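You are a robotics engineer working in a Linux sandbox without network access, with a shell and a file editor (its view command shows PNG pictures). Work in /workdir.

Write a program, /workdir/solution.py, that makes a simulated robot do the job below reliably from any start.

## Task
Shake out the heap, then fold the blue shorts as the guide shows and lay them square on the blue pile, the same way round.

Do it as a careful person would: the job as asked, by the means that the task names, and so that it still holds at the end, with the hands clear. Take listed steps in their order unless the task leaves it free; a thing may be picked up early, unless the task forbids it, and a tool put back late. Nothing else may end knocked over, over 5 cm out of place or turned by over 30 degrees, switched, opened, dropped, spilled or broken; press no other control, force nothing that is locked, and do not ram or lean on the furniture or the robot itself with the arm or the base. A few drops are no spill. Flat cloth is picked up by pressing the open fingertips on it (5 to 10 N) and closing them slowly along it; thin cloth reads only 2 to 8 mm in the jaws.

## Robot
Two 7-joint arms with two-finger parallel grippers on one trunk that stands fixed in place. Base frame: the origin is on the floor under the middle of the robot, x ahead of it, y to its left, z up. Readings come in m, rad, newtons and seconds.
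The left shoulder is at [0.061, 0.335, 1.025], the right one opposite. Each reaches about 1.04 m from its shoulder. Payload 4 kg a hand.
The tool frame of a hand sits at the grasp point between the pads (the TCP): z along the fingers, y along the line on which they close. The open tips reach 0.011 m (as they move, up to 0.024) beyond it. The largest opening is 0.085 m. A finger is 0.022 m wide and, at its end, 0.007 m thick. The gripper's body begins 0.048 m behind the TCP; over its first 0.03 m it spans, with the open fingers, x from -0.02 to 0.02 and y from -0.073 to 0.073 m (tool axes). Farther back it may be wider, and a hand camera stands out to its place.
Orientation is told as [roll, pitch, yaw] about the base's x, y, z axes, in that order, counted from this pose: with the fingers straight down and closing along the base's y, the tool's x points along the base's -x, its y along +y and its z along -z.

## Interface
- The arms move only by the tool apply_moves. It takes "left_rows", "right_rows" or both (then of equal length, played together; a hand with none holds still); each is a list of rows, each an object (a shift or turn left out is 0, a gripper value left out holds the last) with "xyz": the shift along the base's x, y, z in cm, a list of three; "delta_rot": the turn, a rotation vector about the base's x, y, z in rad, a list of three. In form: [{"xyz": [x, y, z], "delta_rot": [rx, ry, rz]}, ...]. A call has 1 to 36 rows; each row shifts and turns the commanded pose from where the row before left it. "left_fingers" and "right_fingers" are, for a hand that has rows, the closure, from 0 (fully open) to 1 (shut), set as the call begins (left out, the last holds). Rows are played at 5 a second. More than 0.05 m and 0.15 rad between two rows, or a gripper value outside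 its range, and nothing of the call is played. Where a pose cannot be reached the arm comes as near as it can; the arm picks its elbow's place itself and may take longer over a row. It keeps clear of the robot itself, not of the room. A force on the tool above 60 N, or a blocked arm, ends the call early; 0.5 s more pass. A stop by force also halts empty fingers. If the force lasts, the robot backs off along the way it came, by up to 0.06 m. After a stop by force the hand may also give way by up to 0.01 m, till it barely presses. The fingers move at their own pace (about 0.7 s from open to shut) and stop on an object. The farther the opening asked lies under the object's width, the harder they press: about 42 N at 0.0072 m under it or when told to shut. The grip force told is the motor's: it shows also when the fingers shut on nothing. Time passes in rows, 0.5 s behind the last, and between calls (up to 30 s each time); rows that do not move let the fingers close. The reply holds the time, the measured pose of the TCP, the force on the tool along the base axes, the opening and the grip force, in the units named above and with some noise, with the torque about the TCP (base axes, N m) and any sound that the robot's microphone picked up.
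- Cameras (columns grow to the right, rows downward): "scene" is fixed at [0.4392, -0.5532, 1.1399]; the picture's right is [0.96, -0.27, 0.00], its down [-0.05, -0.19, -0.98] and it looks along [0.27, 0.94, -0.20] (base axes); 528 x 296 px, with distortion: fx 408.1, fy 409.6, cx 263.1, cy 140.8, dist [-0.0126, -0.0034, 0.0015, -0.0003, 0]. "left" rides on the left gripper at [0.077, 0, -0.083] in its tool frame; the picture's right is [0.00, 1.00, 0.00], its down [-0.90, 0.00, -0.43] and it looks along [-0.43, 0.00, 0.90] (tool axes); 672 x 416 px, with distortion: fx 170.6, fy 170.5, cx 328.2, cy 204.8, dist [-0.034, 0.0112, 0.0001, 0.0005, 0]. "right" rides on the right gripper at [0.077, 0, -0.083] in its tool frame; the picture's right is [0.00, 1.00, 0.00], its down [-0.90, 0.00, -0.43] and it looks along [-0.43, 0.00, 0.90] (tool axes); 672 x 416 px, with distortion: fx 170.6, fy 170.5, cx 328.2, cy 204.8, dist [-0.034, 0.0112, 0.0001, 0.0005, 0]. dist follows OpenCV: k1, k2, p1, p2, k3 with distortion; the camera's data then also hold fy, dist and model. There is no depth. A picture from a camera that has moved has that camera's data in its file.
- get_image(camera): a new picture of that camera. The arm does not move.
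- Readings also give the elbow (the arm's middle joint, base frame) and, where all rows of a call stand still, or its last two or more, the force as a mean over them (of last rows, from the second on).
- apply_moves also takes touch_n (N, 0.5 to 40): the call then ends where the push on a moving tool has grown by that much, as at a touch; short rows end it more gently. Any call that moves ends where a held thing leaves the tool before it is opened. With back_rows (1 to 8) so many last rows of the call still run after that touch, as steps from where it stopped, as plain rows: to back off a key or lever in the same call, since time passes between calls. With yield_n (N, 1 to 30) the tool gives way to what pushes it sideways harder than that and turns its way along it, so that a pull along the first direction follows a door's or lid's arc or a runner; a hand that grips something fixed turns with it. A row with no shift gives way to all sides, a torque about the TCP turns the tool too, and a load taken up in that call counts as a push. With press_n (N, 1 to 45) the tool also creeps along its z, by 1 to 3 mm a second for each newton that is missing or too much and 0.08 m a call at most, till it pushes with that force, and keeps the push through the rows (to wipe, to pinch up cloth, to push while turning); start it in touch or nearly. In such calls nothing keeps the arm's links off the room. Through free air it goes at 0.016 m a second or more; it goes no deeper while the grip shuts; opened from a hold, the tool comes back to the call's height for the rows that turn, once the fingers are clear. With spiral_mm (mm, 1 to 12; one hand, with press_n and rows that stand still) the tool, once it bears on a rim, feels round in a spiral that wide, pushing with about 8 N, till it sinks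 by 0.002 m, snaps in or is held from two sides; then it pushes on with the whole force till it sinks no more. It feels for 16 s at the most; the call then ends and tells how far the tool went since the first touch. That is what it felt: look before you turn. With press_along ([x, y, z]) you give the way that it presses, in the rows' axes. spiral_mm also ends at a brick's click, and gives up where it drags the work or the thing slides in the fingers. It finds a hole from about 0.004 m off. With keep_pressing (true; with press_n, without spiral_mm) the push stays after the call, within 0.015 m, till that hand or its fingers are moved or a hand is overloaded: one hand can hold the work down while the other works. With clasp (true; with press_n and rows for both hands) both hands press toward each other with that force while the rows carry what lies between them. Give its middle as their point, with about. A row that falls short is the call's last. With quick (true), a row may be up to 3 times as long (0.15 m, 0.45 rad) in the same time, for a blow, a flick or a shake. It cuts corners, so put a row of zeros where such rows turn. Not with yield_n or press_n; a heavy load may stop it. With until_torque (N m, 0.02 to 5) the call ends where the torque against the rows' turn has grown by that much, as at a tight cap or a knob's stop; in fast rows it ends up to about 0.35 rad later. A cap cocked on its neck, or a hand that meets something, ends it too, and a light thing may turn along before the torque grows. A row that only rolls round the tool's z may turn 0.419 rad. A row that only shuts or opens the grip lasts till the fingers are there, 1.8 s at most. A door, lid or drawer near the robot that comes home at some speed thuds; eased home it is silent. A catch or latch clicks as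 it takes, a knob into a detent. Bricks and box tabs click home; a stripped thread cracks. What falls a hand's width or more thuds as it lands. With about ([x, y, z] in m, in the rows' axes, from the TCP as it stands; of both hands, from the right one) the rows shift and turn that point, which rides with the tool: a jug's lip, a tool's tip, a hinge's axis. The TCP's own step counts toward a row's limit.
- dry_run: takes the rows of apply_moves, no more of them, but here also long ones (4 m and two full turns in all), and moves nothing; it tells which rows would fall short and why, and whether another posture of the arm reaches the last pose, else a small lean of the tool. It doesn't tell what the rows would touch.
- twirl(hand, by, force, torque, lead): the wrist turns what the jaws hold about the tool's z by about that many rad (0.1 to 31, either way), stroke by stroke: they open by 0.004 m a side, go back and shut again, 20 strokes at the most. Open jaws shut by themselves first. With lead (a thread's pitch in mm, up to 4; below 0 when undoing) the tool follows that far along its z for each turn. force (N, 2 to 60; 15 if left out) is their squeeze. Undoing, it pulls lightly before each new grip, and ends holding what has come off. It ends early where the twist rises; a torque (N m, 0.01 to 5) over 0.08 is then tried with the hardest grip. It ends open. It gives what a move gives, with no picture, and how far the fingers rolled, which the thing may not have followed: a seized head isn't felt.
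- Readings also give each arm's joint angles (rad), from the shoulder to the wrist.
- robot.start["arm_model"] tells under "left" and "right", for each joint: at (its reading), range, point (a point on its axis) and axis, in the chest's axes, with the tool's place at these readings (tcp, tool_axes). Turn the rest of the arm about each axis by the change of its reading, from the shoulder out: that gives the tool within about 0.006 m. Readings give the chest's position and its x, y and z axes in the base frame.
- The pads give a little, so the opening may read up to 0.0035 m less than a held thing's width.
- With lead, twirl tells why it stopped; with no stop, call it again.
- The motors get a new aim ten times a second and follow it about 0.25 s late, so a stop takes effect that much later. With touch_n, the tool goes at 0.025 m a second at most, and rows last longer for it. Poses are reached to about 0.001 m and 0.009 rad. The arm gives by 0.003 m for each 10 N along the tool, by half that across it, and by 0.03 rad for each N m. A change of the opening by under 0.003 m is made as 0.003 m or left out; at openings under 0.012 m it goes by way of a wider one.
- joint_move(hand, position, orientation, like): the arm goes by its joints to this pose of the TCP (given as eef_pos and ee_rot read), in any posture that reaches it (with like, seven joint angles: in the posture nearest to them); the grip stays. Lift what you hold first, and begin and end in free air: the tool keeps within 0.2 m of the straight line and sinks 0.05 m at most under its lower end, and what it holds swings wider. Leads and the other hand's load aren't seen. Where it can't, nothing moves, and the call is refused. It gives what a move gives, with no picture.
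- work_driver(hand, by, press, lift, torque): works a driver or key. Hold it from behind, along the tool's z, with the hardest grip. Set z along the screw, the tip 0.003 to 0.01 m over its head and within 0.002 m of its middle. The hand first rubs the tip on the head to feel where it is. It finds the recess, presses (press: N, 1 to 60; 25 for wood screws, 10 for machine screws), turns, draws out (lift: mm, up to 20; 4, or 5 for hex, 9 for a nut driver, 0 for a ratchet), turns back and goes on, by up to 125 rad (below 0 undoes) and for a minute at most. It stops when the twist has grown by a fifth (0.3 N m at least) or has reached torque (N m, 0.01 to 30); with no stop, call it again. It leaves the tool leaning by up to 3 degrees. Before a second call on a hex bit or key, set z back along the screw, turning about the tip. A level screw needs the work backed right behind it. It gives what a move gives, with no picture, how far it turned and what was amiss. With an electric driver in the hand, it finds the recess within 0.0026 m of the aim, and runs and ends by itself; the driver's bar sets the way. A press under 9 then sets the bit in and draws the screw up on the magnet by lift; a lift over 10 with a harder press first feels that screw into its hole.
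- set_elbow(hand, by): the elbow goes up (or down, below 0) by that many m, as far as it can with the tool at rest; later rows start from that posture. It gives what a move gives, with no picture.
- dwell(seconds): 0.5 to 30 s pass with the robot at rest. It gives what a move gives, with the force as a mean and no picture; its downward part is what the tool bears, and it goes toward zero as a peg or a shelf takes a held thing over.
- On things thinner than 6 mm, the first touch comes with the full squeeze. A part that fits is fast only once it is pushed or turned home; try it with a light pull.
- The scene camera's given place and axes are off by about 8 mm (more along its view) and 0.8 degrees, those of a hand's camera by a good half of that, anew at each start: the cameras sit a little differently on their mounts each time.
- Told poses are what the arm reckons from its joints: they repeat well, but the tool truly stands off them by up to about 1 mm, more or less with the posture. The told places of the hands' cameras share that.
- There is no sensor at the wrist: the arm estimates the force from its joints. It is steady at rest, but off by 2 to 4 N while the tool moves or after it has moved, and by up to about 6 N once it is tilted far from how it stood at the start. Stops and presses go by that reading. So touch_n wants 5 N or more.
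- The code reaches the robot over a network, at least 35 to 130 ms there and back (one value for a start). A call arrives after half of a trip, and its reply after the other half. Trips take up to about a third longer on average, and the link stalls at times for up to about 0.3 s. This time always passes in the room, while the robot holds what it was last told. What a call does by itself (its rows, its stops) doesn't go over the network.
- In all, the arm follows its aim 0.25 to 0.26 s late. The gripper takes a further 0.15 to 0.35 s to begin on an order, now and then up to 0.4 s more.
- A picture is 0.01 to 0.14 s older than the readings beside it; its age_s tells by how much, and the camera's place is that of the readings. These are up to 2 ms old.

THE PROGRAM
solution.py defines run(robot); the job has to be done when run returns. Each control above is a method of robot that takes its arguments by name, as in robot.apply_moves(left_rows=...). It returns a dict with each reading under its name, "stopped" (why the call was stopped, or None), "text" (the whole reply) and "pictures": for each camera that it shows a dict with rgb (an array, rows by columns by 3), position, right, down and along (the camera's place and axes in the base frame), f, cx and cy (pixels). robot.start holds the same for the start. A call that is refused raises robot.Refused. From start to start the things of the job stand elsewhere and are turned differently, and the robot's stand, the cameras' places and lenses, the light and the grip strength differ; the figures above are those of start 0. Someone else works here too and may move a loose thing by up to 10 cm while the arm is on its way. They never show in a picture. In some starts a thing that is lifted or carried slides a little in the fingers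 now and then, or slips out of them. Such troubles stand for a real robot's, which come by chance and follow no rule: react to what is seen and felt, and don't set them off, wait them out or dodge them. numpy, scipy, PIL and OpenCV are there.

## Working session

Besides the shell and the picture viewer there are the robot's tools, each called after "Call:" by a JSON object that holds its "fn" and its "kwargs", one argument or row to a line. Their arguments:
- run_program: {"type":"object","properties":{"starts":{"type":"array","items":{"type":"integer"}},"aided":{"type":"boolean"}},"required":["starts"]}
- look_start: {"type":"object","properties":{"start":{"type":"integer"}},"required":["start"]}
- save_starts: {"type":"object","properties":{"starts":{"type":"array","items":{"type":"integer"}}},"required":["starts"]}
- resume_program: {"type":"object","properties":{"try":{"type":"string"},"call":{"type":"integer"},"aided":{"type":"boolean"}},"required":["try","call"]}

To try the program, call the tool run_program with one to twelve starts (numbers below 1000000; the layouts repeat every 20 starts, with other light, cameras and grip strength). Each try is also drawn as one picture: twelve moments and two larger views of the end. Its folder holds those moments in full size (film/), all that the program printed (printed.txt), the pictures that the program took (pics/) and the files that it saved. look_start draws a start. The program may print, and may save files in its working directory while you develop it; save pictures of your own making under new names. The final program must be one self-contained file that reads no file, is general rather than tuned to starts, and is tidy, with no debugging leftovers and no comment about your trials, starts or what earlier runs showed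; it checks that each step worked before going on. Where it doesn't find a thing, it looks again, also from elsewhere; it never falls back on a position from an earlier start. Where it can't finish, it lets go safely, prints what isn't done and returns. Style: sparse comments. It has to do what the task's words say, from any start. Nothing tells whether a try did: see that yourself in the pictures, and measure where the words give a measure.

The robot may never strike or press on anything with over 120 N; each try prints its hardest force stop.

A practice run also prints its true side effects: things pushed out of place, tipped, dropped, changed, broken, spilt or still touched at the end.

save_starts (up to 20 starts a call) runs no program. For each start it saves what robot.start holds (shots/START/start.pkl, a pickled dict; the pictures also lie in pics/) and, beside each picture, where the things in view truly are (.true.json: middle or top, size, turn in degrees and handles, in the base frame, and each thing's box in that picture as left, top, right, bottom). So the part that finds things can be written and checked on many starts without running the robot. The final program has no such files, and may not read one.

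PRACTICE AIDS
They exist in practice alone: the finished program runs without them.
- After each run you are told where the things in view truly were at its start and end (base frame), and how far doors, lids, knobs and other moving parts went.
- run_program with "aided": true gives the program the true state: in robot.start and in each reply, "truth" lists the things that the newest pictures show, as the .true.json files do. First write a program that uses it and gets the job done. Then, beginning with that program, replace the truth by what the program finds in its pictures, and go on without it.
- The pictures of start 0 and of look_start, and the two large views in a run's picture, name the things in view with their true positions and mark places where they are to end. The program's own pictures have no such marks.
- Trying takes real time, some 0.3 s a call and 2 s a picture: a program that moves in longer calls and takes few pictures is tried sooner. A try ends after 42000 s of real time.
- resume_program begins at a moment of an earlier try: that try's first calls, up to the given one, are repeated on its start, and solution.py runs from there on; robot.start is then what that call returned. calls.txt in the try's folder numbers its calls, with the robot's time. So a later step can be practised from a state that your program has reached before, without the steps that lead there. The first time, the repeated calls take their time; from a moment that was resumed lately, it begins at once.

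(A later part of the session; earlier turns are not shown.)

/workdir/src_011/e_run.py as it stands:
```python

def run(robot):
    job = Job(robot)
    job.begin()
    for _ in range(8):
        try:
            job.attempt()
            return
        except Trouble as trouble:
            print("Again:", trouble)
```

```bash
cd /workdir && cat src/b_see.py
```

```text
# ---------------------------------------------------------------- seeing

RES = 0.002
GRID = np.dstack(np.meshgrid(np.arange(0.34, 1.06, RES), np.arange(-0.86, 0.88, RES), indexing="ij"))


def project(pic, points):
    d = points - pic["position"]
    depth = d @ pic["along"]
    x, y = (d @ pic[k] / np.maximum(depth, 1e-3) for k in ("right", "down"))
    k1, k2, p1, p2, k3 = pic["dist"]
    r2 = np.minimum(x * x + y * y, 20)
    gain = 1 + k1 * r2 + k2 * r2 ** 2 + k3 * r2 ** 3
    u = pic["f"] * (x * gain + 2 * p1 * x * y + p2 * (r2 + 2 * x * x)) + pic["cx"]
    v = pic["fy"] * (y * gain + p1 * (r2 + 2 * y * y) + 2 * p2 * x * y) + pic["cy"]
    hidden = (depth < 0.01) | (r2 > 7)
    return (np.where(hidden, -1e3, c).astype(np.float32) for c in (u, v))


def tint(rgb):
    red, _, blue = cv2.split(rgb)
    return (blue - red) / (blue + red + 15)


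def sample(image, points):
    cells = (np.asarray(points) - GRID[0, 0]) / RES
    return map_coordinates(image.astype(np.float32, copy=False), np.moveaxis(cells, -1, 0), order=1)


def disc(radius):
    n = 2 * round(radius / RES) + 1
    return cv2.getStructuringElement(cv2.MORPH_ELLIPSE, (n, n))


def fill(polygon, margin=0.0):
    mask = np.zeros(GRID.shape[:2], np.uint8)
    cv2.fillPoly(mask, [np.round((polygon - GRID[0, 0])[:, ::-1] / RES * 16).astype(np.int32)], 1, shift=4)
    return cv2.dilate(mask, disc(margin)) > 0


def area(mask):
    return np.count_nonzero(mask) * RES ** 2


def largest(mask):
    mask = cv2.morphologyEx(mask.astype(np.uint8), cv2.MORPH_OPEN, disc(0.004))
    n, labels, stats, _ = cv2.connectedComponentsWithStats(mask)
    return labels == (1 + stats[1:, 4].argmax() if n > 1 else -1)


def outline(mask):
    """The edge of a mask, counter-clockwise, a point every RES."""
    contour = max(cv2.findContours(mask.astype(np.uint8), cv2.RETR_EXTERNAL, cv2.CHAIN_APPROX_NONE)[0], key=len)
    edge = gaussian_filter1d(contour[:, 0, ::-1] * RES + GRID[0, 0], 1.0, axis=0, mode="wrap")
    if (left_of(edge) * np.roll(edge, -1, 0)).sum() < 0:
        edge = edge[::-1]
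    run = np.r_[0, np.cumsum(norm(np.diff(edge, axis=0)))]
    return np.column_stack([np.interp(np.arange(0, run[-1], RES), run, c) for c in edge.T])


def inward(mask, tip, radius=0.05):
    points = GRID[mask]
    return unit(points[norm(points - tip) < radius].mean(0) - tip)


def farthest(points, direction):
    reach = points @ direction
    ends = points[reach > reach.max() - 0.003]
    return ends[norm(ends - ends.mean(0)).argmin()]


class View:
    """Pictures from a hand at rest, redrawn as a map of the plane at height z."""

    def __init__(self, pics, z):
        pic = pics[-1]
        u, v = project(pic, np.dstack([GRID, np.full(GRID.shape[:2], z)]))
        rows, columns = pic["rgb"].shape[:2]
        fingers = np.clip(228 + 0.6 * (np.abs(u - pic["cx"]) - 95), 228, rows - 2)
        self.eye, self.z = pic["position"], z
        self.seen = (u > 1) & (u < columns - 2) & (v > 1) & (v < fingers)
        rgb = np.mean([p["rgb"] for p in pics], 0, dtype=np.float32)
        self.blue = (cv2.remap(tint(cv2.GaussianBlur(rgb, (0, 0), 0.9)), u, v, cv2.INTER_LINEAR) > 0.07) & self.seen
        shade = cv2.GaussianBlur(cv2.remap(np.log(rgb.sum(2) + 10), u, v, cv2.INTER_CUBIC), (0, 0), 1.3)
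        inside = cv2.erode(self.blue.astype(np.uint8), disc(0.008))
        self.bends = [cv2.Sobel(shade, -1, dy, 2 - dy, ksize=3) / 4 * inside for dy in range(3)]

    def behind(self, pile, margin=0.018):
        """The part of the map that the pile covers."""
        foot = place(FOLDED, pile)
        top = self.eye[:2] + (foot - self.eye[:2]) * (self.eye[2] - self.z) / (self.eye[2] - PILE_TOP)
        return fill(foot, margin) | fill(top, margin)

    def line(self, points, across):
        """How clearly a dark line passes through the points, square to across; 1 is a stitched seam."""
        xx, xy, yy = (sample(b, points) for b in self.bends)
        a, b = across[..., 0], across[..., 1]
        sharp = xx * a * a + 2 * xy * a * b + yy * b * b
        return np.clip((sharp - np.abs(xx + yy - sharp)) / 0.008, 0, 1)


def shift_between(first, second):
    """How far the cloth in the second view lies from where it lies in the first; both are from one place."""
    common = cv2.erode((first.seen & second.seen).astype(np.uint8), disc(0.03)) * (norm(GRID - first.eye[:2]) < 0.27)
    images = [cv2.GaussianBlur(view.blue.astype(np.float32), (0, 0), 3) for view in (first, second)]
    try:
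        match, warp = cv2.findTransformECC(*images, np.eye(2, 3, dtype=np.float32), cv2.MOTION_TRANSLATION,
                                           (cv2.TERM_CRITERIA_COUNT, 30, 0), common, 1)
    except cv2.error:
        return None
    return warp[::-1, 2] * RES if match > 0.97 else None


def refine(view, shape, pose, hidden=None):
    """Moves a clockwise shape from pose onto the edge of the blue.

    Returns its pose, the points along it that are in view, and how far the blue reaches beyond each."""
    sides = [(a + k * (b - a), left_of(unit(b - a))) for a, b in zip(shape, np.roll(shape, -1, 0))
             for k in np.arange(0.015, norm(b - a) - 0.012, 0.01) / norm(b - a)]
    points, normals = map(np.array, zip(*sides))
    rays = points + np.arange(-0.03, 0.04, 0.001)[:, None, None] * normals
    terms = np.column_stack([normals, (left_of(points) * normals).sum(1), np.ones(len(points))])
    grown = -0.004
    for _ in range(8):
        beyond = sample(view.blue, place(rays, pose)).sum(0) * 0.001 - 0.03
        clear = np.ones(len(points), bool) if hidden is None else ~sample(hidden, place(rays, pose)).any(0)
        weight = clear / (1 + ((beyond - grown) / 0.008) ** 2)
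        x, y, turn, grown = np.linalg.lstsq(terms * weight[:, None], beyond * weight, rcond=None)[0]
        pose = vec(*place([x, y], pose), pose[2] + turn)
    return pose, points[clear], (beyond - np.clip(grown, -0.012, 0.003))[clear]


def fit_pile(view, near=None):
    """The pose of the pile and the share of its outline that is seen there."""
    score = np.where(view.seen, view.blue * 2.0 - 1, 0).astype(np.float32)[::2, ::2]
    allowed = True if near is None else norm(GRID[::2, ::2] - near[:2]) < 0.14
    best = (-1.0, ())
    for angle in np.arange(-0.8, 0.8, 0.05):
        shape = np.zeros((131, 131), np.uint8)
        corners = place(0.96 * FOLDED, vec(0, 0, angle)) / (2 * RES) + 65
        cv2.fillPoly(shape, [np.round(corners[:, ::-1] * 16).astype(np.int32)], 1, shift=4)
        ring = cv2.dilate(shape, np.ones((9, 9))) - shape
        fit = cv2.filter2D(score, -1, shape.astype(np.float32) - ring, borderType=cv2.BORDER_CONSTANT)
        fit = fit * allowed / (shape.sum() + ring.sum())
        i, j = np.unravel_index(fit.argmax(), fit.shape)
        best = max(best, (fit[i, j], (*GRID[2 * i, 2 * j], angle)))
    pose, _, beyond = refine(view, FOLDED, np.array(best[1]))
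    return pose, np.mean(np.abs(beyond) < 0.007)


def find_waist(view, mask):
    """Finds the centre seam meeting the waistband's stitching along the near edge of the cloth.

    Returns the waist's pose (its middle, looking down the seam), its left and right corner, and how clear it is."""
    edge = outline(mask)
    n = len(edge)
    normal = left_of(unit(np.roll(edge, -10, 0) - np.roll(edge, 10, 0)))
    depths = np.arange(0.024, 0.057, 0.002)[:, None, None]
    band = view.line(edge + depths * normal, normal).max(0)
    beside = [np.mean([np.roll(band, side * k) for k in range(5, 50)], 0) for side in (1, -1)]
    straight = norm(np.roll(edge, 50, 0) - np.roll(edge, -50, 0)) > 0.16
    slants = np.arange(-0.45, 0.46, 0.03)
    steps = np.arange(0.015, 0.15, 0.004)[:, None, None]
    seams = []
    for slant in slants:
        axis = normal * np.cos(slant) + left_of(normal) * np.sin(slant)
        ray = view.line(edge + BAND_WIDTH * normal + steps * axis, left_of(axis))
        seams.append((ray + maximum_filter1d(ray, 3, axis=1, mode="wrap")).mean(0) / 2 * (axis[:, 0] > 0.82))
    score = np.min([np.max(seams, 0), *beside], 0) * straight
    i = score.argmax()
    angle = heading(normal[i]) + slants[np.argmax(seams, 0)[i]]
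    middle = edge[i] + BAND_WIDTH * (normal[i] - way(angle))
    bulge = ((np.roll(edge, -12, 0) + np.roll(edge, 12, 0) - 2 * edge) * normal).sum(1)
    arcs = np.arange(50, 115)
    corners = []
    for side in (-1, 1):
        where = (i + side * arcs) % n
        corners.append(edge[where[np.argmax(bulge[where] - 0.1 * np.abs(arcs * RES - 0.18))]])
    return vec(*middle, wrap(angle)), np.array(corners), score[i]


def find_band(view, mask):
    """The left and right end of the longest stretch of waistband along the near edge, if it gives both hands a hold."""
    edge = outline(mask)
    edge = np.roll(edge, -edge[:, 0].argmax(), 0)
    normal = left_of(unit(np.roll(edge, -10, 0) - np.roll(edge, 10, 0)))
    band = view.line(edge + np.arange(0.026, 0.053, 0.002)[:, None, None] * normal, normal).max(0)
    straight = (normal[:, 0] > 0.6) & (norm(np.roll(normal, 8, 0) - np.roll(normal, -8, 0)) < 0.5)
    runs, _ = label(binary_closing((gaussian_filter1d(band, 4) > 0.55) & straight, iterations=8))
    ends = edge[runs == 1 + np.bincount(runs, minlength=2)[1:].argmax()]
    if len(ends) and norm(ends[0] - ends[-1]) > 0.19:
        return ends[[0, -1]] + 0.018 * unit(ends[[0, -1]] - ends[[-1, 0]])
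    return None


def gap_at(view, point, across):
    """The middle and the width of the gap between the legs on the line through point."""
    line = point + np.arange(-0.08, 0.08, 0.001)[:, None] * across
    bare = line[sample(view.blue, line) < 0.5]
    return np.median(bare, 0) if len(bare) else point, len(bare) * 0.001


def find_hems(mask, waist):
    """Each leg's inner and outer hem corner, left leg first; no inner ones unless a gap runs up to the crotch."""
    edge = outline(mask)
    edge = np.roll(edge, -norm(edge - waist[:2]).argmin(), 0)
    along, aside = local(edge, waist).T
    outer = [np.argmax(along + 0.8 * side * aside) for side in (1, -1)]
    between = np.arange(outer[1], outer[0])
    if len(between) < 50:
        return None, edge[outer]
    notch = between[np.argmin(along[between] + (np.abs(aside[between]) > 0.07))]
    if not (0.22 < along[notch] < 0.37 and abs(aside[notch]) < 0.05):
        return None, edge[outer]
    inner = [leg[np.argmax(along[leg] - 0.9 * side * aside[leg])]
             for side, leg in ((1, np.arange(notch, outer[0] + 1)), (-1, np.arange(outer[1], notch + 1)))]
    return edge[inner], edge[outer]


def find_fold(view, held, hidden):
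    """The pose of the halved shorts near held and the ends of their second fold, or None unless leg lies on leg."""
    pose, points, beyond = refine(view, HALVED, held, hidden)
    line = SECOND_FOLD[:2] + np.arange(-0.04, 0.32, 0.001)[:, None] * way(SECOND_FOLD[2])
    on_cloth = line[sample(view.blue, place(line, pose)) > 0.5]
    a, s = points.T
    parts = [a < 0.004, (s < 0.002) & (a > 0.004), (s > 0.17) & (a > 0.004) & (a < 0.2), (s > 0.18) & (a > 0.2) & (a < 0.465), a > 0.465, (s < 0.045) & (s > 0.002) & (a > 0.26)]
    global SIZES; SIZES = (local(pose[:2], held), wrap(pose[2] - held[2]), np.mean(np.abs(beyond) < 0.015), on_cloth[[0, -1], 1] if len(on_cloth) else None,
                           [round(1000 * np.median(beyond[p])) if p.any() else None for p in parts], beyond.max(), len(beyond))
    if not 248 < len(on_cloth) < 288 or np.mean(np.abs(beyond) < 0.015) < 0.85:
        return None
    return pose, place(on_cloth[[0, -1]], pose)


def judge(view, pile):
    """How far the cloth on the pile sticks out beyond it, and how clearly a waistband shows in its place."""
    x, y = local(outline(largest(view.blue & fill(place(FOLDED, pile), 0.2))), pile).T
    directions = way(np.arange(8) * np.pi / 4).T
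    out = ((np.column_stack([x, y]) @ directions).max(0) - (FOLDED @ directions).max(0))
    run = np.arange(0.02, 0.13, 0.004)
    band = max(view.line(place(np.column_stack([depth + slant * (run - 0.075), run]), pile), way(pile[2] - slant)).mean()
               for depth in BAND_X - BAND_WIDTH + np.arange(-0.026, 0.025, 0.002) for slant in np.arange(-0.24, 0.25, 0.03))
    return out, band


def skyline(pic, pile):
    """The height of the blue's upper edge across the pile, in a picture taken from the side."""
    line = pile[:2] + np.arange(-0.2, 0.2, 0.004)[:, None] * left_of(unit(pile[:2] - pic["position"][:2]))
    heights = PILE_TOP + np.arange(0, 0.075, 0.001)
    u, v = project(pic, np.stack(np.broadcast_arrays(*line.T, heights[:, None]), -1))
    blueness = tint(cv2.remap(cv2.GaussianBlur(pic["rgb"].astype(np.float32), (0, 0), 0.6), u, v, cv2.INTER_LINEAR))
    limit = (np.median(blueness[:18, 20:-20]) + np.median(blueness[-20:])) / 2
    return median_filter(heights[np.cumsum(np.where(blueness > limit, 1, -2), 0).argmax(0)], 5)
```

```bash
cd /workdir && cat src/c_arm.py
```

```text
# ---------------------------------------------------------------- moving

DOWN = np.diag([-1.0, 1.0, -1.0])
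UPPER_ARM, FOREARM, HAND, FINGERTIP = 0.421, 0.314, 0.31, 0.02
CAMERA = vec(0.077, 0, -0.083)


def shoulder(hand):
    return vec(0.06, 0.335 * SIDE[hand], 1.025)


def azimuth(hand, point):
    return heading(point[:2] - shoulder(hand)[:2])


def tipped(lean):
    """The turn that swings hanging fingers toward lean by its length."""
    return Rotation.from_rotvec([lean[1], -lean[0], 0]).as_matrix()


def tool(yaw, lean=(0, 0)):
    """Fingers down, the camera's side toward yaw, then tipped toward lean."""
    c, s = way(yaw)
    return tipped(lean) @ np.array([[c, s, 0], [s, -c, 0], [0, 0, -1]])


def tip_pose(tip, axes):
    return tip - FINGERTIP * axes[:, 2], axes


def overreach(hand, tip, axes):
    wrist = tip - (HAND + FINGERTIP) * axes[:, 2] - shoulder(hand)
    length, flat = norm(wrist), norm(wrist[:2])
    cosine = (length ** 2 + FOREARM ** 2 - UPPER_ARM ** 2) / (2 * length * FOREARM)
    pitch = np.arctan2(wrist[2], flat) - np.arccos(np.clip(cosine, -1, 1))
    forearm = at(wrist[:2] / flat * np.cos(pitch), np.sin(pitch))
    return max(0, length - 0.705) + 0.1 * max(0, np.arccos(np.clip(forearm @ axes[:, 2], -1, 1)) - 1.8)


def carry(hand, tip, yaw=None, lean=(0, 0)):
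    """The pose with the fingertips at tip, tipped outward as far as the reach needs."""
    outward = azimuth(hand, tip)
    options = [tool(outward if yaw is None else yaw, lean + extra * way(outward)) for extra in np.arange(0, 2, 0.04)]
    return tip_pose(tip, min(options, key=lambda axes: overreach(hand, tip, axes)))


def touch(hand, spot, closing, least_tilt=0.0, strictness=1.0):
    """The pose with both fingertips level on spot, closing as nearly along closing as the reach allows.

    Returns the pose, its yaw and its cost."""
    outward, best = azimuth(hand, spot), None
    for yaw in outward + np.arange(-1.6, 1.61, 0.025):
        askew = abs(wrap(2 * (yaw + np.pi / 2 - heading(closing)))) / 2
        for tilt in np.arange(least_tilt, 1.05, 0.04):
            axes = tool(yaw, tilt * way(yaw))
            short = overreach(hand, spot, axes)
            cost = strictness * askew + tilt ** 2 + 100 * short + 0.05 * abs(yaw - outward)
            if best is None or cost < best[2]:
                best = (spot - FINGERTIP * axes[:, 2] + at(0.01 * tilt * way(yaw), 0.011 * np.sin(tilt)), axes), yaw, cost
            if not short:
                break
    return best


def station(y):
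    return vec(0.54, y, 1.16), tool(0, (0.2, 0))


def raised(poses, dz, dy=0.0):
    return {hand: (p + vec(0, dy * (hand == "left"), dz), axes) for hand, (p, axes) in poses.items()}


def both(value):
    return dict.fromkeys(HANDS, value)


def shaken(poses, times, depth=0.11):
    return [dict(leg, step=0.14) for _ in range(times) for leg in (raised(poses, -depth), poses)]


class Arms:
    def __init__(self, robot):
        self.robot, self.now = robot, robot.start
        self.holding = set()
        self.camera_error = both(np.zeros(3))

    def pose(self, hand):
        axes = Rotation.from_euler("xyz", self.now[hand + "_ee_rot"]).as_matrix() @ DOWN
        return np.array(self.now[hand + "_eef_pos"], float), axes

    def tip(self, hand):
        p, axes = self.pose(hand)
        return p + FINGERTIP * axes[:, 2]

    def width(self, hand):
        return self.now[hand + "_gripper_width"]

    def has_cloth(self, hand):
        return 0.0008 < self.width(hand) < 0.035

    def picture(self, hand):
        pic = self.robot.get_image(camera=hand)["pictures"][hand]
        return dict(pic, position=np.asarray(pic["position"]) - self.pose(hand)[1] @ self.camera_error[hand])

    def look(self, hand, z=TABLE + 0.005, shots=1):
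        return View([self.picture(hand) for _ in range(shots)], z)

    def calibrate(self, hand, turn=1.1):
        """Turns the camera on the spot above the pile: what the pile seems to shift by is the camera's own error."""
        views = []
        for yaw in (turn * SIDE[hand], -turn * SIDE[hand]):
            axes = tool(yaw, 0.15 * way(yaw))
            self.follow([{hand: (vec(0.58, 0.07 * SIDE[hand], 1.18) - axes @ CAMERA, axes)}, {"rows": 3}])
            views.append(self.look(hand, PILE_TOP))
        shift = shift_between(*views)
        if shift is None or norm(shift) > 0.035:
            return False
        error = left_of(shift) / (2 * np.sin(turn * SIDE[hand]))
        self.camera_error[hand] = self.camera_error[hand] + at(error, 0) @ tool(0, (0.15, 0))
        return True

    def send(self, **args):
        try:
            self.now = self.robot.apply_moves(**args)
        except self.robot.Refused as refusal:
            raise Trouble(str(refusal))
        lost = {hand for hand in self.holding if not self.has_cloth(hand)}
        self.holding -= lost
        if lost:
            raise Trouble("the cloth left the fingers")
        stopped = self.now["stopped"]
        if stopped and "touch_n" not in args and "left the tool" not in stopped:
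            raise Trouble(stopped)
        return not stopped

    def follow(self, legs, step=0.09, gaps=None):
        """Plays legs of {hand: pose}; a leg may name its own longest step or least number of rows.

        Returns how far a hand ended from its goal."""
        legs = [leg for leg in legs if leg]
        gaps = {**dict.fromkeys(self.holding, 0.0), **(gaps or {})}
        fingers = {hand + "_fingers": 1 - gap / OPENING for hand, gap in gaps.items()}
        goals = {hand: leg[hand] for leg in legs for hand in HANDS if hand in leg}
        while legs:
            here, rows, ends = {hand: self.pose(hand) for hand in {*goals, *gaps}}, [], []
            for leg in legs:
                moves, n = {}, leg.get("rows", 1)
                for hand, (p0, axes0) in here.items():
                    p1, axes1 = here[hand] = leg.get(hand, here[hand])
                    shift, turn = moves[hand] = p1 - p0, Rotation.from_matrix(axes1 @ axes0.T).as_rotvec()
                    n = max(n, int(np.ceil(max(norm(shift) / leg.get("step", step), norm(turn) / 0.3) - 0.02)))
                if len(rows) + n > 36:
                    break
                rows += n * [{hand: {"xyz": (100 * shift / n).tolist(), "delta_rot": (turn / n).tolist()}
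                              for hand, (shift, turn) in moves.items()}]
                ends.append(len(rows))
            played = self.send(quick=True, **fingers, **{hand + "_rows": [row[hand] for row in rows] for hand in here})
            cut = re.search(r"(?:stopped in|out of reach.*?) row (\d+)", self.now["text"])
            legs = legs[played + np.searchsorted(ends, int(cut[1]) if cut else len(rows)):]
        return max((norm(self.pose(hand)[0] - p) for hand, (p, _) in goals.items()), default=0.0)

    def grip(self, gaps, rows=1, **args):
        for hand, gap in gaps.items():
            args.update({hand + "_rows": [{}] * rows, hand + "_fingers": 1 - gap / OPENING})
        self.send(**args) or self.send(**args)

    def press(self, gaps, force, rows=1):
        self.grip(gaps, rows, press_n=force, press_along=[0, 0, -1])

    def bear_on(self, poses, gaps, force, duck=False):
        """Sets the open fingertips down and presses till they sink no more; the left hand may duck under the right arm."""
        legs = [raised(poses, 0.065, 0.15), dict(raised(poses, 0.028, 0.07), step=0.05)] if duck else [raised(poses, 0.055)]
        last = [dict(raised(poses, 0.018), step=0.04), dict(poses, step=0.018)]
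        if self.follow(legs + last, gaps=gaps) > 0.012 and self.follow(last) > 0.02:
            raise Trouble("a hand did not get to the cloth")
        for _ in range(4):
            before = vec(*(self.tip(hand)[2] for hand in poses))
            self.press(gaps, force, rows=3)
            if max(before - [self.tip(hand)[2] for hand in poses]) < 0.004:
                break

    def pinch(self, poses, gaps, force=8, duck=False):
        """Presses the open fingertips on the cloth and closes them along it."""
        self.bear_on(poses, gaps, force, duck)
        self.press(dict.fromkeys(poses, 0.0), force)
        self.holding |= {hand for hand in poses if self.has_cloth(hand)}
        if not self.holding >= set(poses):
            raise Trouble("a pinch caught no cloth")

    def tauten(self, span):
        """Draws the hands apart to span, or till the cloth pulls; returns the span that leaves it just slack."""
        apart = self.tip("left") - self.tip("right")
        n = int(min(span - norm(apart), 0.14) / 0.01)
        if n > 0:
            self.send(touch_n=5, **{h + "_rows": [{"xyz": (0.5 * SIDE[h] * unit(apart)).tolist()}] * n for h in HANDS})
        return norm(self.tip("left") - self.tip("right")) - 0.008

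    def let_go(self, gaps, force=0):
        """Opens the fingers, with a force so as to spread the pinch out again; returns the legs that draw them clear."""
        self.holding -= set(gaps)
        self.press(gaps, force) if force else self.grip(gaps)
        back = {hand: (p - 0.025 * axes[:, 2], axes) for hand in gaps for p, axes in [self.pose(hand)]}
        return [dict(raised(back, 0.005), step=0.02), raised(back, 0.09)]

    def is_tangled(self, hand):
        q = self.now[hand + "_joint angles"]
        return abs(q[2]) > 1.45 or abs(q[4]) > 1.5 or abs(q[6]) > 2.0

    def untangle(self, hand, pose, elbow_out=0.0):
        """Brings an empty hand to pose in the arm's plain posture."""
        swing, out = SIDE[hand] * azimuth(hand, pose[0]), elbow_out
        try:
            self.now = self.robot.joint_move(
                hand=hand, position=pose[0].tolist(), like=[-swing - 0.7 * out, 0.35 + 0.1 * out, -out, 1.2, 0.35 * out, 1.4, swing - 0.2 * out],
                orientation=Rotation.from_matrix(pose[1] @ DOWN).as_euler("xyz").tolist())
        except self.robot.Refused:
            twist = SIDE[hand] * self.now[hand + "_joint angles"][6]
            self.follow([{hand: (pose[0], tool(-twist / 2))}, {hand: pose}])

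    def make_room(self):
        """Swings the right elbow outward, so that the left hand can work under that arm."""
        if self.now["right_joint angles"][2] > -0.9:
            self.untangle("right", self.pose("right"), 1.25)
```

```bash
cd /workdir && cat src/d_job.py src/e_run.py src/y_dbg.py src/z_exp.py
```

```text
# ---------------------------------------------------------------- the job

V = {}


class Job:
    """Each step acts, looks at what came of it and returns the step that is due next."""

    def __init__(self, robot):
        self.arms = Arms(robot)
        self.pile = self.view = self.mask = None
        self.hangs = self.spreads = 0
        self.laid, self.on_pile = 0, False
        self.holds = cycle([(0.1, 0.02), (0.02, -0.1), (0.1, 0.12), (-0.1, -0.08), (-0.1, 0.1)])
        self.lack = "the shorts are not on the pile"

    def note(self, *a):
        pass

    def give_up(self):
        """Sets down what is held and takes the hands clear."""
        arms = self.arms
        if len(arms.holding) == 2:
            arms.let_go({"left": 0.06})
        for hand in list(arms.holding):
            arms.follow([self.lifted(), *({hand: carry(hand, vec(0.65, 0.45 * SIDE[hand], z))} for z in (1.3, TABLE + 0.06))])
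            arms.follow(arms.let_go({hand: 0.06}))
        arms.follow([self.lifted(), {h: station(0.42 * SIDE[h]) for h in HANDS}], gaps=both(OPENING))

    def find_pile(self, hand):
        for near in (self.pile, None):
            pose, fit = fit_pile(self.arms.look(hand, PILE_TOP - 0.007), near)
            self.note("pile", pose, fit)
            if fit > 0.6:
                self.pile = pose
                return True
        return False

    def look(self, hand, shots=1):
        self.view = self.arms.look(hand, shots=shots)
        self.mask = largest(self.view.blue & ~self.view.behind(self.pile) & (GRID[..., 0] < 1.0))
        return area(self.mask) > 0.012

    def stand_back(self, legs=()):
        self.arms.follow(legs)
        stations = {"left": station(self.pile[1] + 0.03), "right": station(-0.42)}
        self.arms.follow([stations, {"rows": 2}], gaps=both(OPENING))
        for hand in filter(self.arms.is_tangled, HANDS):
            self.arms.untangle(hand, stations[hand])

    def survey(self, legs=()):
        """Takes both hands up, and looks at the pile and at the table to the right of it."""
        self.stand_back(legs)
        self.find_pile("left")
        found = self.look("right", shots=2)
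        self.note("survey", area(self.mask))
        return found

    def spot(self, xy):
        on_pile = sample(fill(place(FOLDED, self.pile), 0.03), [xy])[0] > 0.5
        return at(xy, (PILE_TOP if on_pile else TABLE) + 0.004)

    def lane(self):
        """The middle of the free table to the right of the pile."""
        return np.clip(place(FOLDED, self.pile)[:, 1].min() - 0.28, -0.44, -0.36)

    def lifted(self):
        return {h: carry(h, self.arms.tip(h) + vec(0, 0, 0.12)) for h in HANDS if self.arms.tip(h)[2] < 0.88}

    def at_tip(self, hand, tip, inset, rise=0.0):
        direction = inward(self.mask, tip)
        return touch(hand, self.spot(tip + inset * direction) + vec(0, 0, rise), left_of(direction))[0]

    def begin(self):
        arms = self.arms
        arms.untangle("left", station(0.45))
        arms.untangle("right", station(0.0))
        for y in (0.0, -0.25, 0.12):
            arms.follow([{"right": station(y)}])
            if self.find_pile("right"):
                break
        else:
            raise Trouble("the pile is not to be seen")
        for hand in HANDS[::-1]:
            arms.calibrate(hand) or arms.calibrate(hand, 0.9)
            arms.follow([{hand: station(0.42 * SIDE[hand])}])
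        self.note("calib", arms.camera_error)
        return self.pick_up

    def recover(self):
        if self.pile is None:
            return self.begin
        if self.arms.holding:
            return self.shake_out
        if self.on_pile:
            return self.smooth
        return self.decide() if self.survey([self.lifted()]) else self.pick_up

    def pick_up(self):
        """Finds the shorts wherever they lie and takes them by an outer tip."""
        self.arms.follow([self.lifted(), {h: station(0.42 * SIDE[h]) for h in HANDS}], gaps=both(OPENING))
        for hand in HANDS:
            if self.look(hand) and SIDE[hand] * (GRID[self.mask].mean(0)[1] - self.pile[1]) > 0:
                points = GRID[self.mask]
                spokes = points - points.mean(0)
                far = norm(points - shoulder(hand)[:2]) > 0.95
                off_table = (points[:, 0] < NEAR_EDGE + 0.02) | (points[:, 1] < RIGHT_EDGE + 0.01)
                toward = unit(shoulder(OTHER[hand])[:2] - points.mean(0))
                return partial(self.take, hand, points[np.argmax(norm(spokes) + 0.5 * spokes @ toward - far - off_table)])
        return self.take_off_pile

    def take(self, hand, tip):
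        self.note("heap", hand, tip)
        self.arms.pinch({hand: self.at_tip(hand, tip, 0.028, rise=0.008)}, {hand: 0.05})
        return self.shake_out

    def take_off_pile(self):
        spot = at(place(next(self.holds), self.pile), PILE_TOP + 0.014)
        self.stand_back([self.lifted()])
        self.arms.follow([{"left": station(0.45)}])
        self.arms.pinch({"right": touch("right", spot, left_of(way(self.pile[2])))[0]}, {"right": 0.05})
        return self.shake_out

    def trail(self, hand, length=1.0):
        """Shakes the shorts from one hand, draws them along the table and takes their far end in the other."""
        arms, free, side = self.arms, OTHER[hand], SIDE[hand]
        if free in arms.holding:
            arms.let_go({free: 0.06})
        here, y = arms.tip(hand)[:2], self.pile[1]
        over, start = vec(0.58, y + 0.33 * side), vec(0.52, y + 0.11 * side, 1.42)
        end = at(start + length * ((vec(0.72, 0.71, 0) if side > 0 else vec(0.88, -0.68, 0)) - start), 0.93 - 0.15 * (1 - length))
        hang = {hand: carry(hand, at(over, 1.5))}
        rising = [{hand: carry(hand, at(here + k * (over - here), z))} for k, z in ((0.1, 1.25), (0.5, 1.47))]
        rising[0][free] = carry(free, vec(0.62, -0.62 * side, 1.12))
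        arms.follow([self.lifted(), *rising, hang, *shaken(hang, 3), {hand: carry(hand, start)}, {"rows": 2},
                     *({hand: carry(hand, start + k * (end - start)), "step": 0.07} for k in (0.5, 1))], gaps={free: OPENING})
        eye = vec(0.46, y + 0.2 * side * length, 1.04), tool(0.6 * side, 0.5 * way(0.6 * side))
        for rise in (0.0, 0.08, 0.16):
            arms.follow([{hand: carry(hand, end + vec(0, 0, rise)), free: eye}])
            if self.look(free):
                tip = farthest(GRID[self.mask], unit(start - end)[:2])
                if not sample(self.view.behind(self.pile, 0.03), [tip])[0]:
                    break
        else:
            raise Trouble("the trailing end is not to be seen")
        self.note("trailed", tip, rise, length)
        if norm(tip - shoulder(free)[:2]) > 0.97 and length == 1.0:
            return self.trail(hand, 0.7)
        arms.pinch({free: self.at_tip(free, tip, 0.018)}, {free: 0.045})

    def shake_out(self):
        """Passes the shorts from hand to hand, each time by their lowest tip, and hangs them between the last two."""
        arms = self.arms
        self.on_pile, self.lack = False, "the shorts are not on the pile"
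        for hand in HANDS if "right" not in arms.holding else ["right"]:
            self.trail(hand)
        self.hangs = 0
        held = arms.tip("right")
        span = norm(held - arms.tip("left")) + 0.25 * (held[2] - TABLE) - 0.01
        return self.hang(span, {**self.lifted(), "right": carry("right", held + vec(-0.14, 0.06, 0.12))})

    def hang_by(self, tips):
        tips = dict(zip(HANDS, sorted(tips, key=lambda p: -p[1])))
        self.note("tips", tips)
        self.arms.pinch({h: self.at_tip(h, tips[h], 0.028) for h in HANDS}, both(0.05))
        return self.hang(norm(self.arms.tip("left") - self.arms.tip("right")), self.lifted())

    def hang(self, span, first):
        """Shakes the shorts between both hands and draws them up over the table's edge."""
        span, middle = np.clip(span, 0.35, 0.52), self.lane()
        self.hangs, self.spreads = self.hangs + 1, 0

        def pair(x, z, lean=0.4):
            return {h: carry(h, vec(x, middle + SIDE[h] * span / 2, z), lean=(lean, 0)) for h in HANDS}

        self.arms.follow([first, pair(0.56, 1.32), {"rows": 1}])
        span = self.arms.tauten(0.585)
        self.note("span", span)
        hang = pair(0.56, 1.32)
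        self.arms.follow([*shaken(hang, 3), pair(0.35, 1.25, 0.1), {"rows": 2}, pair(0.35, 0.99, 0.1)])
        self.arms.follow([pair(0.64, 0.96), pair(0.86, 0.775)], step=0.06)
        return self.decide() if self.survey(self.arms.let_go(both(0.04))) else self.pick_up

    def decide(self):
        """Tells from the look of the shorts what they need next."""
        points = GRID[self.mask]
        waist, corners, clear = find_waist(self.view, self.mask)
        ends = local(corners, waist)
        if clear > 0.6 and np.ptp(ends[:, 1]) > 0.335 and np.ptp([0, *ends[:, 0]]) < 0.04:
            inner, outer = find_hems(self.mask, waist)
            self.note("waist", waist, clear, ends, True, None if inner is None else local(inner, waist), local(outer, waist))
            if self.spreads and self.lies_flat(waist, inner, outer):
                return partial(self.fold_legs, waist, inner)
        else:
            corners = find_band(self.view, self.mask)
            self.note("band", corners, clear)
        if corners is not None and self.spreads < 2 + (clear < 0.6):
            return partial(self.spread, corners)
        if self.spreads or np.mean(points[:, 0] < NEAR_EDGE + 0.012) > 0.012:
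            tips = [farthest(points, way(0.8 * side)) for side in (1, -1)]
        else:
            nearest = points[points[:, 0] < points[:, 0].min() + 0.06, 1].mean()
            side = 1 if 2 * nearest > points[:, 1].min() + points[:, 1].max() else -1
            tips = [farthest(points[points[:, 0] > NEAR_EDGE], vec(-1, 0.5 * side)), farthest(points, way(-1.0 * side))]
        self.note("nowaist", clear)
        if self.hangs >= 3 or area(self.mask) < 0.11 or norm(tips[0] - tips[1]) < 0.4:
            return self.pick_up
        return partial(self.hang_by, tips)

    def lies_flat(self, waist, inner, outer):
        if inner is None or norm(inner[0] - inner[1]) > 0.13:
            return False
        along, aside = local([*inner, *outer], waist).T
        return along[:2].min() > 0.405 and along[2:].min() > 0.415 and np.abs(aside[2:] - aside[:2]).min() > 0.185

    def spread(self, corners):
        """Takes the waistband by its ends, shakes the shorts and lays them out with the legs pointing away."""
        arms = self.arms
        self.spreads += 1
        across = unit(corners[0] - corners[1])
        along = -left_of(across)
        spots = {h: corner + 0.022 * along - SIDE[h] * 0.018 * across for h, corner in zip(HANDS, corners)}
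        arms.pinch({h: touch(h, self.spot(spots[h]), along)[0] for h in HANDS}, both(0.045), force=9)
        span = min(norm(spots["left"] - spots["right"]) + 0.003, 0.335)
        # As far to the left as the pile leaves room for the left hand, whose arm has to reach across.
        foot = outline(fill(place(FOLDED, self.pile)))
        middle = min([-0.335, *foot[foot[:, 0] < 0.535, 1] - 0.2])

        def pair(x, z, lean=0.5, **leg):
            return {**{h: carry(h, vec(x, middle + SIDE[h] * span / 2, z), -np.pi / 2, (lean, 0)) for h in HANDS}, **leg}

        hang = pair(0.6, 1.36)
        arms.follow([raised({h: arms.pose(h) for h in HANDS}, 0.06), pair(0.6, 1.1), hang, *shaken(hang, 2), pair(0.6, 1.3, rows=3),
                     pair(0.875, 1.25, rows=3), pair(0.875, 1.14, step=0.14), pair(0.68, 0.94, step=0.05),
                     pair(0.49, TABLE + 0.012, lean=0.0, step=0.04)])
        return self.decide() if self.survey(arms.let_go(both(0.045), force=4)) else self.pick_up

    def close_legs(self, hems, axis):
        """Draws the legs together with the open fingers, from where these span the gap; returns the gap left at the hems."""
        arms, view, across = self.arms, self.view, left_of(axis)

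        def over(spot):
            return {"right": touch("right", self.spot(spot), across, 0.4, 3)[0]}

        for tries_left in range(3, -1, -1):
            gaps = [gap_at(view, hems - back * axis, across) for back in np.arange(0.026, 0.13, 0.01)]
            self.note("gap", gaps[0], [g[1] for g in gaps])
            if gaps[0][1] < 0.016 or not tries_left:
                return gaps[0]
            spot, width = min(gaps, key=lambda gap: max(gap[1], 0.047))
            arms.bear_on(over(spot), {"right": OPENING}, 9)
            arms.press({"right": OPENING - min(width, 0.05)}, 9)
            arms.follow([dict(raised(over(spot), 0.03), step=0.03), raised(over(hems - 0.13 * axis), 0.05), {"rows": 2}])
            view = arms.look("right")
            self.note("closed")

    def fold_legs(self, waist, inner):
        """Lifts the shorts by their centre line, so that leg hangs on leg, and lays them down beside the pile."""
        arms = self.arms
        axis = unit(inner.mean(0) - waist[:2])
        arms.make_room()
        hems, apart = self.close_legs(inner.mean(0), axis)
        spots = {"left": waist[:2] + 0.024 * axis, "right": hems}
        gaps = {"left": 0.04, "right": min(apart + V["bite"], OPENING)}
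        grips = {h: touch(h, self.spot(spots[h]), left_of(axis), tilt, 3) for h, tilt in zip(HANDS, (0.8, 0.55))}
        self.note("fold1", spots, gaps, heading(axis), [g[1:] for g in grips.values()])
        arms.pinch({h: g[0] for h, g in grips.items()}, gaps, force=9, duck=True)
        if min(map(arms.width, HANDS)) < 0.003:
            return self.decide() if self.survey(arms.let_go(gaps, force=4)) else self.pick_up
        span = norm(spots["left"] - spots["right"]) + 0.004
        begin, finish = heading(-axis) % (2 * np.pi), 1.0

        def line(tip, angle, hem_z, leans=(0.7, 0.55), **leg):
            hem = at(tip[:2] - np.sqrt(span ** 2 - (hem_z - tip[2]) ** 2) * way(angle), hem_z)
            done = np.clip((begin - angle) / (begin - finish), 0, 1)
            for h, p, lean in zip(HANDS, (tip, hem), leans):
                yaw = grips[h][1]
                leg[h] = carry(h, p, yaw + done * (finish - np.pi - yaw), lean * way(yaw + done * (finish - np.pi / 2 - yaw)))
            return leg

        end = vec(0.595, min(place(FOLDED, self.pile)[:, 1].min() - 0.055, -0.15))
        travel = min(1.02 - norm(end - shoulder("left")[:2]), 0.3)

        def landing(k, step=0.045, rise=0.0):
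            tip = at(end + k * travel * way(finish - np.pi / 2), TABLE + 0.02 + 0.165 * k + 1.5 * rise)
            return line(tip, finish + 0.24 * k, TABLE + 0.018 + 0.262 * k + rise, (0.6, 0.3), step=step)

        hang = line(vec(0.64, -0.16, 1.12), 1.95, 1.12)
        arms.follow([line(at(spots["left"] + vec(0, 0.06), 0.80), begin - 0.14, 0.87, step=0.05),
                     line(vec(0.52, -0.21, 0.99), 2.7, 1.08), hang, *shaken(hang, 2, 0.06)])
        self.note("hang1")
        if arms.width("right") < 0.0027:
            raise Trouble("a leg dropped out of the fingers")
        arms.follow([landing(0.93, 0.07, 0.07), landing(1, 0.04), {"rows": 1}, *map(landing, (0.5, 0))])
        held = vec(*place([0.024, gaps["left"] / 2 - 0.005], vec(*arms.tip("left")[:2], finish)), finish + np.pi)
        return partial(self.fold_onto_pile, held) if self.survey(arms.let_go(both(0.03))) else self.pick_up

    def fold_onto_pile(self, held, gap=0.075):
        """Lifts the halved shorts by the line of the second fold and lays them on the pile, waistband on top."""
        arms = self.arms
        off_table = (GRID[..., 0] < NEAR_EDGE - 0.02) | (GRID[..., 1] < RIGHT_EDGE - 0.03)
        found = find_fold(self.view, held, self.view.behind(self.pile, 0.005) | off_table)
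        self.note("fold2", held, found, SIZES)
        if found is None:
            return self.pick_up
        held, ends = found
        across = unit(ends[0] - ends[1])
        spots = {"left": ends[0] - 0.03 * across, "right": ends[1] + V["inset"] * across}
        left = norm(ends[0] - ends[1]) / 2 - 0.015
        lying = vec(*(spots["left"] - left * across), heading(-left_of(across)))
        arms.make_room()
        arms.pinch({h: touch(h, self.spot(spots[h]), way(lying[2]), 0.0, 3)[0] for h in HANDS}, both(gap), force=10)
        if min(map(arms.width, HANDS)) < 0.0055:
            found = self.survey(arms.let_go(both(gap), force=4))
            return partial(self.fold_onto_pile, held, OPENING) if found and gap < OPENING else self.pick_up
        span = norm(spots["left"] - spots["right"]) + 0.008

        pair = partial(self.on_fold, (left, left - span))
        hang = pair(vec(0.66, -0.22, min(lying[2], 0.8)), 0.0, 1.08, 0.0)
        arms.follow([pair(lying, 0.02, 0.82, 0.0, step=0.04), pair(lying, 0.08, 0.97, 0.0), hang, *shaken(hang, 1, 0.05),
                     pair(self.pile, 0.1, 1.08, 0.3)], step=0.07)
        self.note("hang2", span, [arms.width(h) * 1000 for h in HANDS])
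        if min(map(arms.width, HANDS)) < 0.0048:
            raise Trouble("a leg dropped out of the fingers")
        return self.lay(pair, gap)

    def on_fold(self, holds, pose, x, z, roll, **leg):
        """A leg for both hands on a line across pose, at x and at the height z."""
        yaw = pose[2] - np.pi / 2
        # The wrists stay before the middle of the trunk, where the elbows need to bend least.
        aslant = roll * np.clip(-3 * place([-0.4, 0], pose)[1], -0.2, 0.2)
        axes = tipped(roll * way(pose[2])) @ tool(yaw, aslant * way(yaw))
        for h, y in zip(HANDS, holds):
            tip = at(place([x, y], pose), z)
            leg[h] = carry(h, tip, yaw, roll * way(pose[2])) if overreach(h, tip, axes) else tip_pose(tip, axes)
        return leg

    def lay(self, pair, gap):
        """Draws the hanging shorts over the pile from its waistband to its fold."""
        arms = self.arms
        x0, x1, z0, z1 = BAND_X + 0.04, FOLD_X + gap / 2 - 0.012, PILE_TOP + 0.235, PILE_TOP + 0.018
        miss = arms.follow([pair(self.pile, x0, z0 + 0.03, 0.3), {"rows": 2},
                            *(pair(self.pile, x0 + k * (x1 - x0), z0 + k * (z1 - z0), 0.3 + 0.72 * k) for k in (0, 0.5, 1))], step=0.035)
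        self.note("laid2", miss)
        arms.let_go(both(0.028))
        self.laid, self.on_pile = self.laid + 1, True
        self.lack = "the shorts lie on the pile, but not neatly"
        arms.follow([pair(self.pile, x1 - 0.042, z1 + 0.006, 0.94, step=0.02), pair(self.pile, x1 - 0.03, z1 + 0.1, 0.6),
                     pair(self.pile, x1 + 0.05, z1 + 0.16, 0.1)])
        return self.smooth

    def lies_square(self, allowed):
        self.stand_back([self.lifted()])
        out, band = judge(self.arms.look("left", PILE_TOP + 0.006, shots=2), self.pile)
        self.note("placed", out, band)
        return out[::2].max() < allowed and band > 0.4

    def hover(self):
        return {h: carry(h, at(place([-0.05, 0.17 * SIDE[h]], self.pile), 0.92)) for h in HANDS}

    def pat(self):
        """Walks the shut fingers from the fold to the waistband, which drives the bulges out."""
        xs = np.linspace(-0.122, 0.118, 7)
        side_seam = -0.112, -0.102, -0.088, -0.072, -0.055, -0.037, -0.024
        legs = []
        for x, *ys in [(x, 0.05, -0.12) for x in xs[:5]] + [(x, 0.137, y) for x, y in zip(xs, side_seam)]:
            poses = {h: carry(h, at(place([x, y], self.pile), PILE_TOP + 0.01), None, 0.35 * way(-1.2 * SIDE[h]))
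                     for h, y in zip(HANDS, ys)}
            legs += [raised(poses, 0.05), dict(poses, step=0.018), {"rows": 2}, dict(raised(poses, 0.05), step=0.03)]
        self.arms.follow([self.hover(), {"rows": 8}], gaps=both(0.0))
        self.arms.follow([*legs, self.hover()])
        self.note("pat")

    def top_height(self):
        """The height of the highest cloth on the pile, seen from both sides with the cameras level with it."""
        arms, poses = self.arms, {}
        for hand in HANDS:
            gaze = -1.15 * SIDE[hand]
            axes = tool(gaze + np.pi, 1.15 * way(gaze))
            poses[hand] = at(self.pile[:2] - 0.38 * way(gaze), FLAT) - axes @ CAMERA, axes
            arms.untangle(hand, raised(poses, 0.12)[hand])
        arms.follow([dict(poses, step=0.06), {"rows": 2}], gaps=both(OPENING))
        heights = [skyline(arms.picture(hand), self.pile).max() for hand in HANDS]
        self.note("side", heights)
        arms.follow([raised(poses, 0.12)])
        for hand, pose in self.hover().items():
            arms.untangle(hand, pose)
        return min(heights)

    def smooth(self):
        """Pats the shorts flat, and takes them up again unless they lie as they should."""
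        if self.lies_square(0.025):
            for _ in range(3):
                self.pat()
                height = self.top_height()
                if height < FLAT - 0.004:
                    break
            if self.lies_square(0.015) and height < FLAT + 0.003:
                self.lack = None
        return self.pick_up if self.lack and self.laid < 4 else None


def run(robot):
    job = Job(robot)
    step = job.begin
    for _ in range(MOST_STEPS):
        try:
            step = step()
        except Trouble as trouble:
            print("Trying again:", trouble)
            step = job.recover
        if step is None:
            break
    else:
        job.give_up()
    print("Not done: " + job.lack if job.lack else "The shorts lie folded on their pile.")


# ================================================================ practice wrapper
import time, traceback
STARTS = {0: [0.4039, 0.48, 1.1049], 1: [0.3021, 0.4518, 1.0529], 2: [0.4949, 0.5665, 1.0173], 3: [0.2954, 0.4555, 1.093], 4: [0.3646, 0.5072, 1.0298], 5: [0.4253, 0.5455, 1.1055], 6: [0.4376, 0.58, 1.1059], 7: [0.4379, 0.6115, 1.0493], 8: [0.415, 0.6058, 1.061], 9: [0.4703, 0.5301, 1.0746], 10: [0.5094, 0.5539, 1.0109], 11: [0.4511, 0.5976, 0.9967], 12: [0.4482, 0.489, 1.0461], 13: [0.4095, 0.5127, 1.1056], 14: [0.4457, 0.5342, 1.0975], 15: [0.4187, 0.6063, 1.0518], 16: [0.4122, 0.4725, 1.0924], 17: [0.33, 0.4812, 1.0245], 18: [0.4308, 0.5578, 1.0819], 19: [0.4559, 0.5987, 1.059]}
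T0 = time.time()


class Stop(Exception):
    pass


def short(a):
    if isinstance(a, dict):
        return {k: short(v) for k, v in a.items()}
    if isinstance(a, np.ndarray):
        return np.round(a, 3).tolist()
    if isinstance(a, (list, tuple)):
        return [short(x) for x in a]
    return round(float(a), 3) if isinstance(a, (float, np.floating)) else a


class Spy:
    def __init__(s, robot, cap):
        s.robot, s.start, s.Refused, s.n, s.cap, s.r, s.truth = robot, robot.start, robot.Refused, 0, cap, robot.start, None
        s.lines, s.brief, s.pics = [], [], 0

    def say(s, *a, brief=False):
        line = "#%d t=%.0f " % (s.n, s.r["clock"]) + " ".join(str(short(x)) for x in a)
        s.lines.append(line)
        if brief:
            s.brief.append(line[:150])
        open("log.txt", "w").write("\n".join(s.lines) + "\n")

    def __getattr__(s, name):
        def call(**kw):
            if s.r["clock"] > s.cap and name != "get_image":
                raise Stop()
            s.n += 1
            r = getattr(s.robot, name)(**kw)
            s.truth = r.get("truth") or s.truth
            if name == "get_image":
                s.pics += 1
            else:
                s.r = r
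                extra = [l[:260] for l in r["text"].split("\n") if not l.startswith(("left_", "right_", "chest", "clock", "left joints", "right joints", "stops so far"))]
                s.say("  .", name[:5], [(r[h + "_eef_pos"], round(r[h + "_gripper_width"] * 1e3, 1), np.array(r[h + "_force"]).round(), np.array(r[h + "_joint angles"]).round(1)) for h in HANDS], extra or "")
            return r
        return call


def note(self, tag, *a):
    spy = self.arms.robot
    if tag in ("hang1", "hang2", "laid2", "placed", "pat"):
        spy.get_image(camera="scene")
    t = [t for t in spy.truth or [] if t["name"] == "blue shorts"]
    spy.say(tag, 'p%d' % (spy.pics - 1), *a)
    if tag == "pile":
        spy.say("    true", [(t["centre"], t["yaw"]) for t in spy.truth or [] if t["name"].startswith("folded")])
    elif t:
        spy.say("    true", t[0]["own_corners"], t[0]["neck"], t[0]["lies_open"], t[0]["top_z"])
        if tag == "placed":
            spy.say("    ext", t[0]["corners"], t[0]["centre"])
    if tag in ("survey", "placed"):
        spy.brief.append("@%.0f" % spy.r["clock"] + ("(%.2f)" % t[0]["lies_open"] if t and tag == "survey" else ""))


Job.note = note


CAP = 520


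def variant(k):
    return {"bite": 0.056, "inset": (0.034, 0.046)[k % 2]}


def run(robot):
    k = min(STARTS, key=lambda i: norm(vec(*STARTS[i]) - robot.start["left_eef_pos"]))
    V.update(variant(k))
    spy = Spy(robot, CAP)
    spy.say(k, V, brief=True)
    job = Job(spy)
    step = job.begin
    try:
        for _ in range(60):
            name = getattr(step, "func", step).__name__
            spy.say("STEP", name)
            spy.brief.append(name)
            try:
                step = step()
            except Trouble as trouble:
                spy.say("TROUBLE", str(trouble)[:70], brief=True)
                step = job.recover
            if step is None:
                break
    except Stop:
        pass
    except Exception:
        spy.brief.append(traceback.format_exc()[-700:])
    print(" ".join(spy.brief), "| LACK" if job.lack else "| OK", "real", int(time.time() - T0))
```

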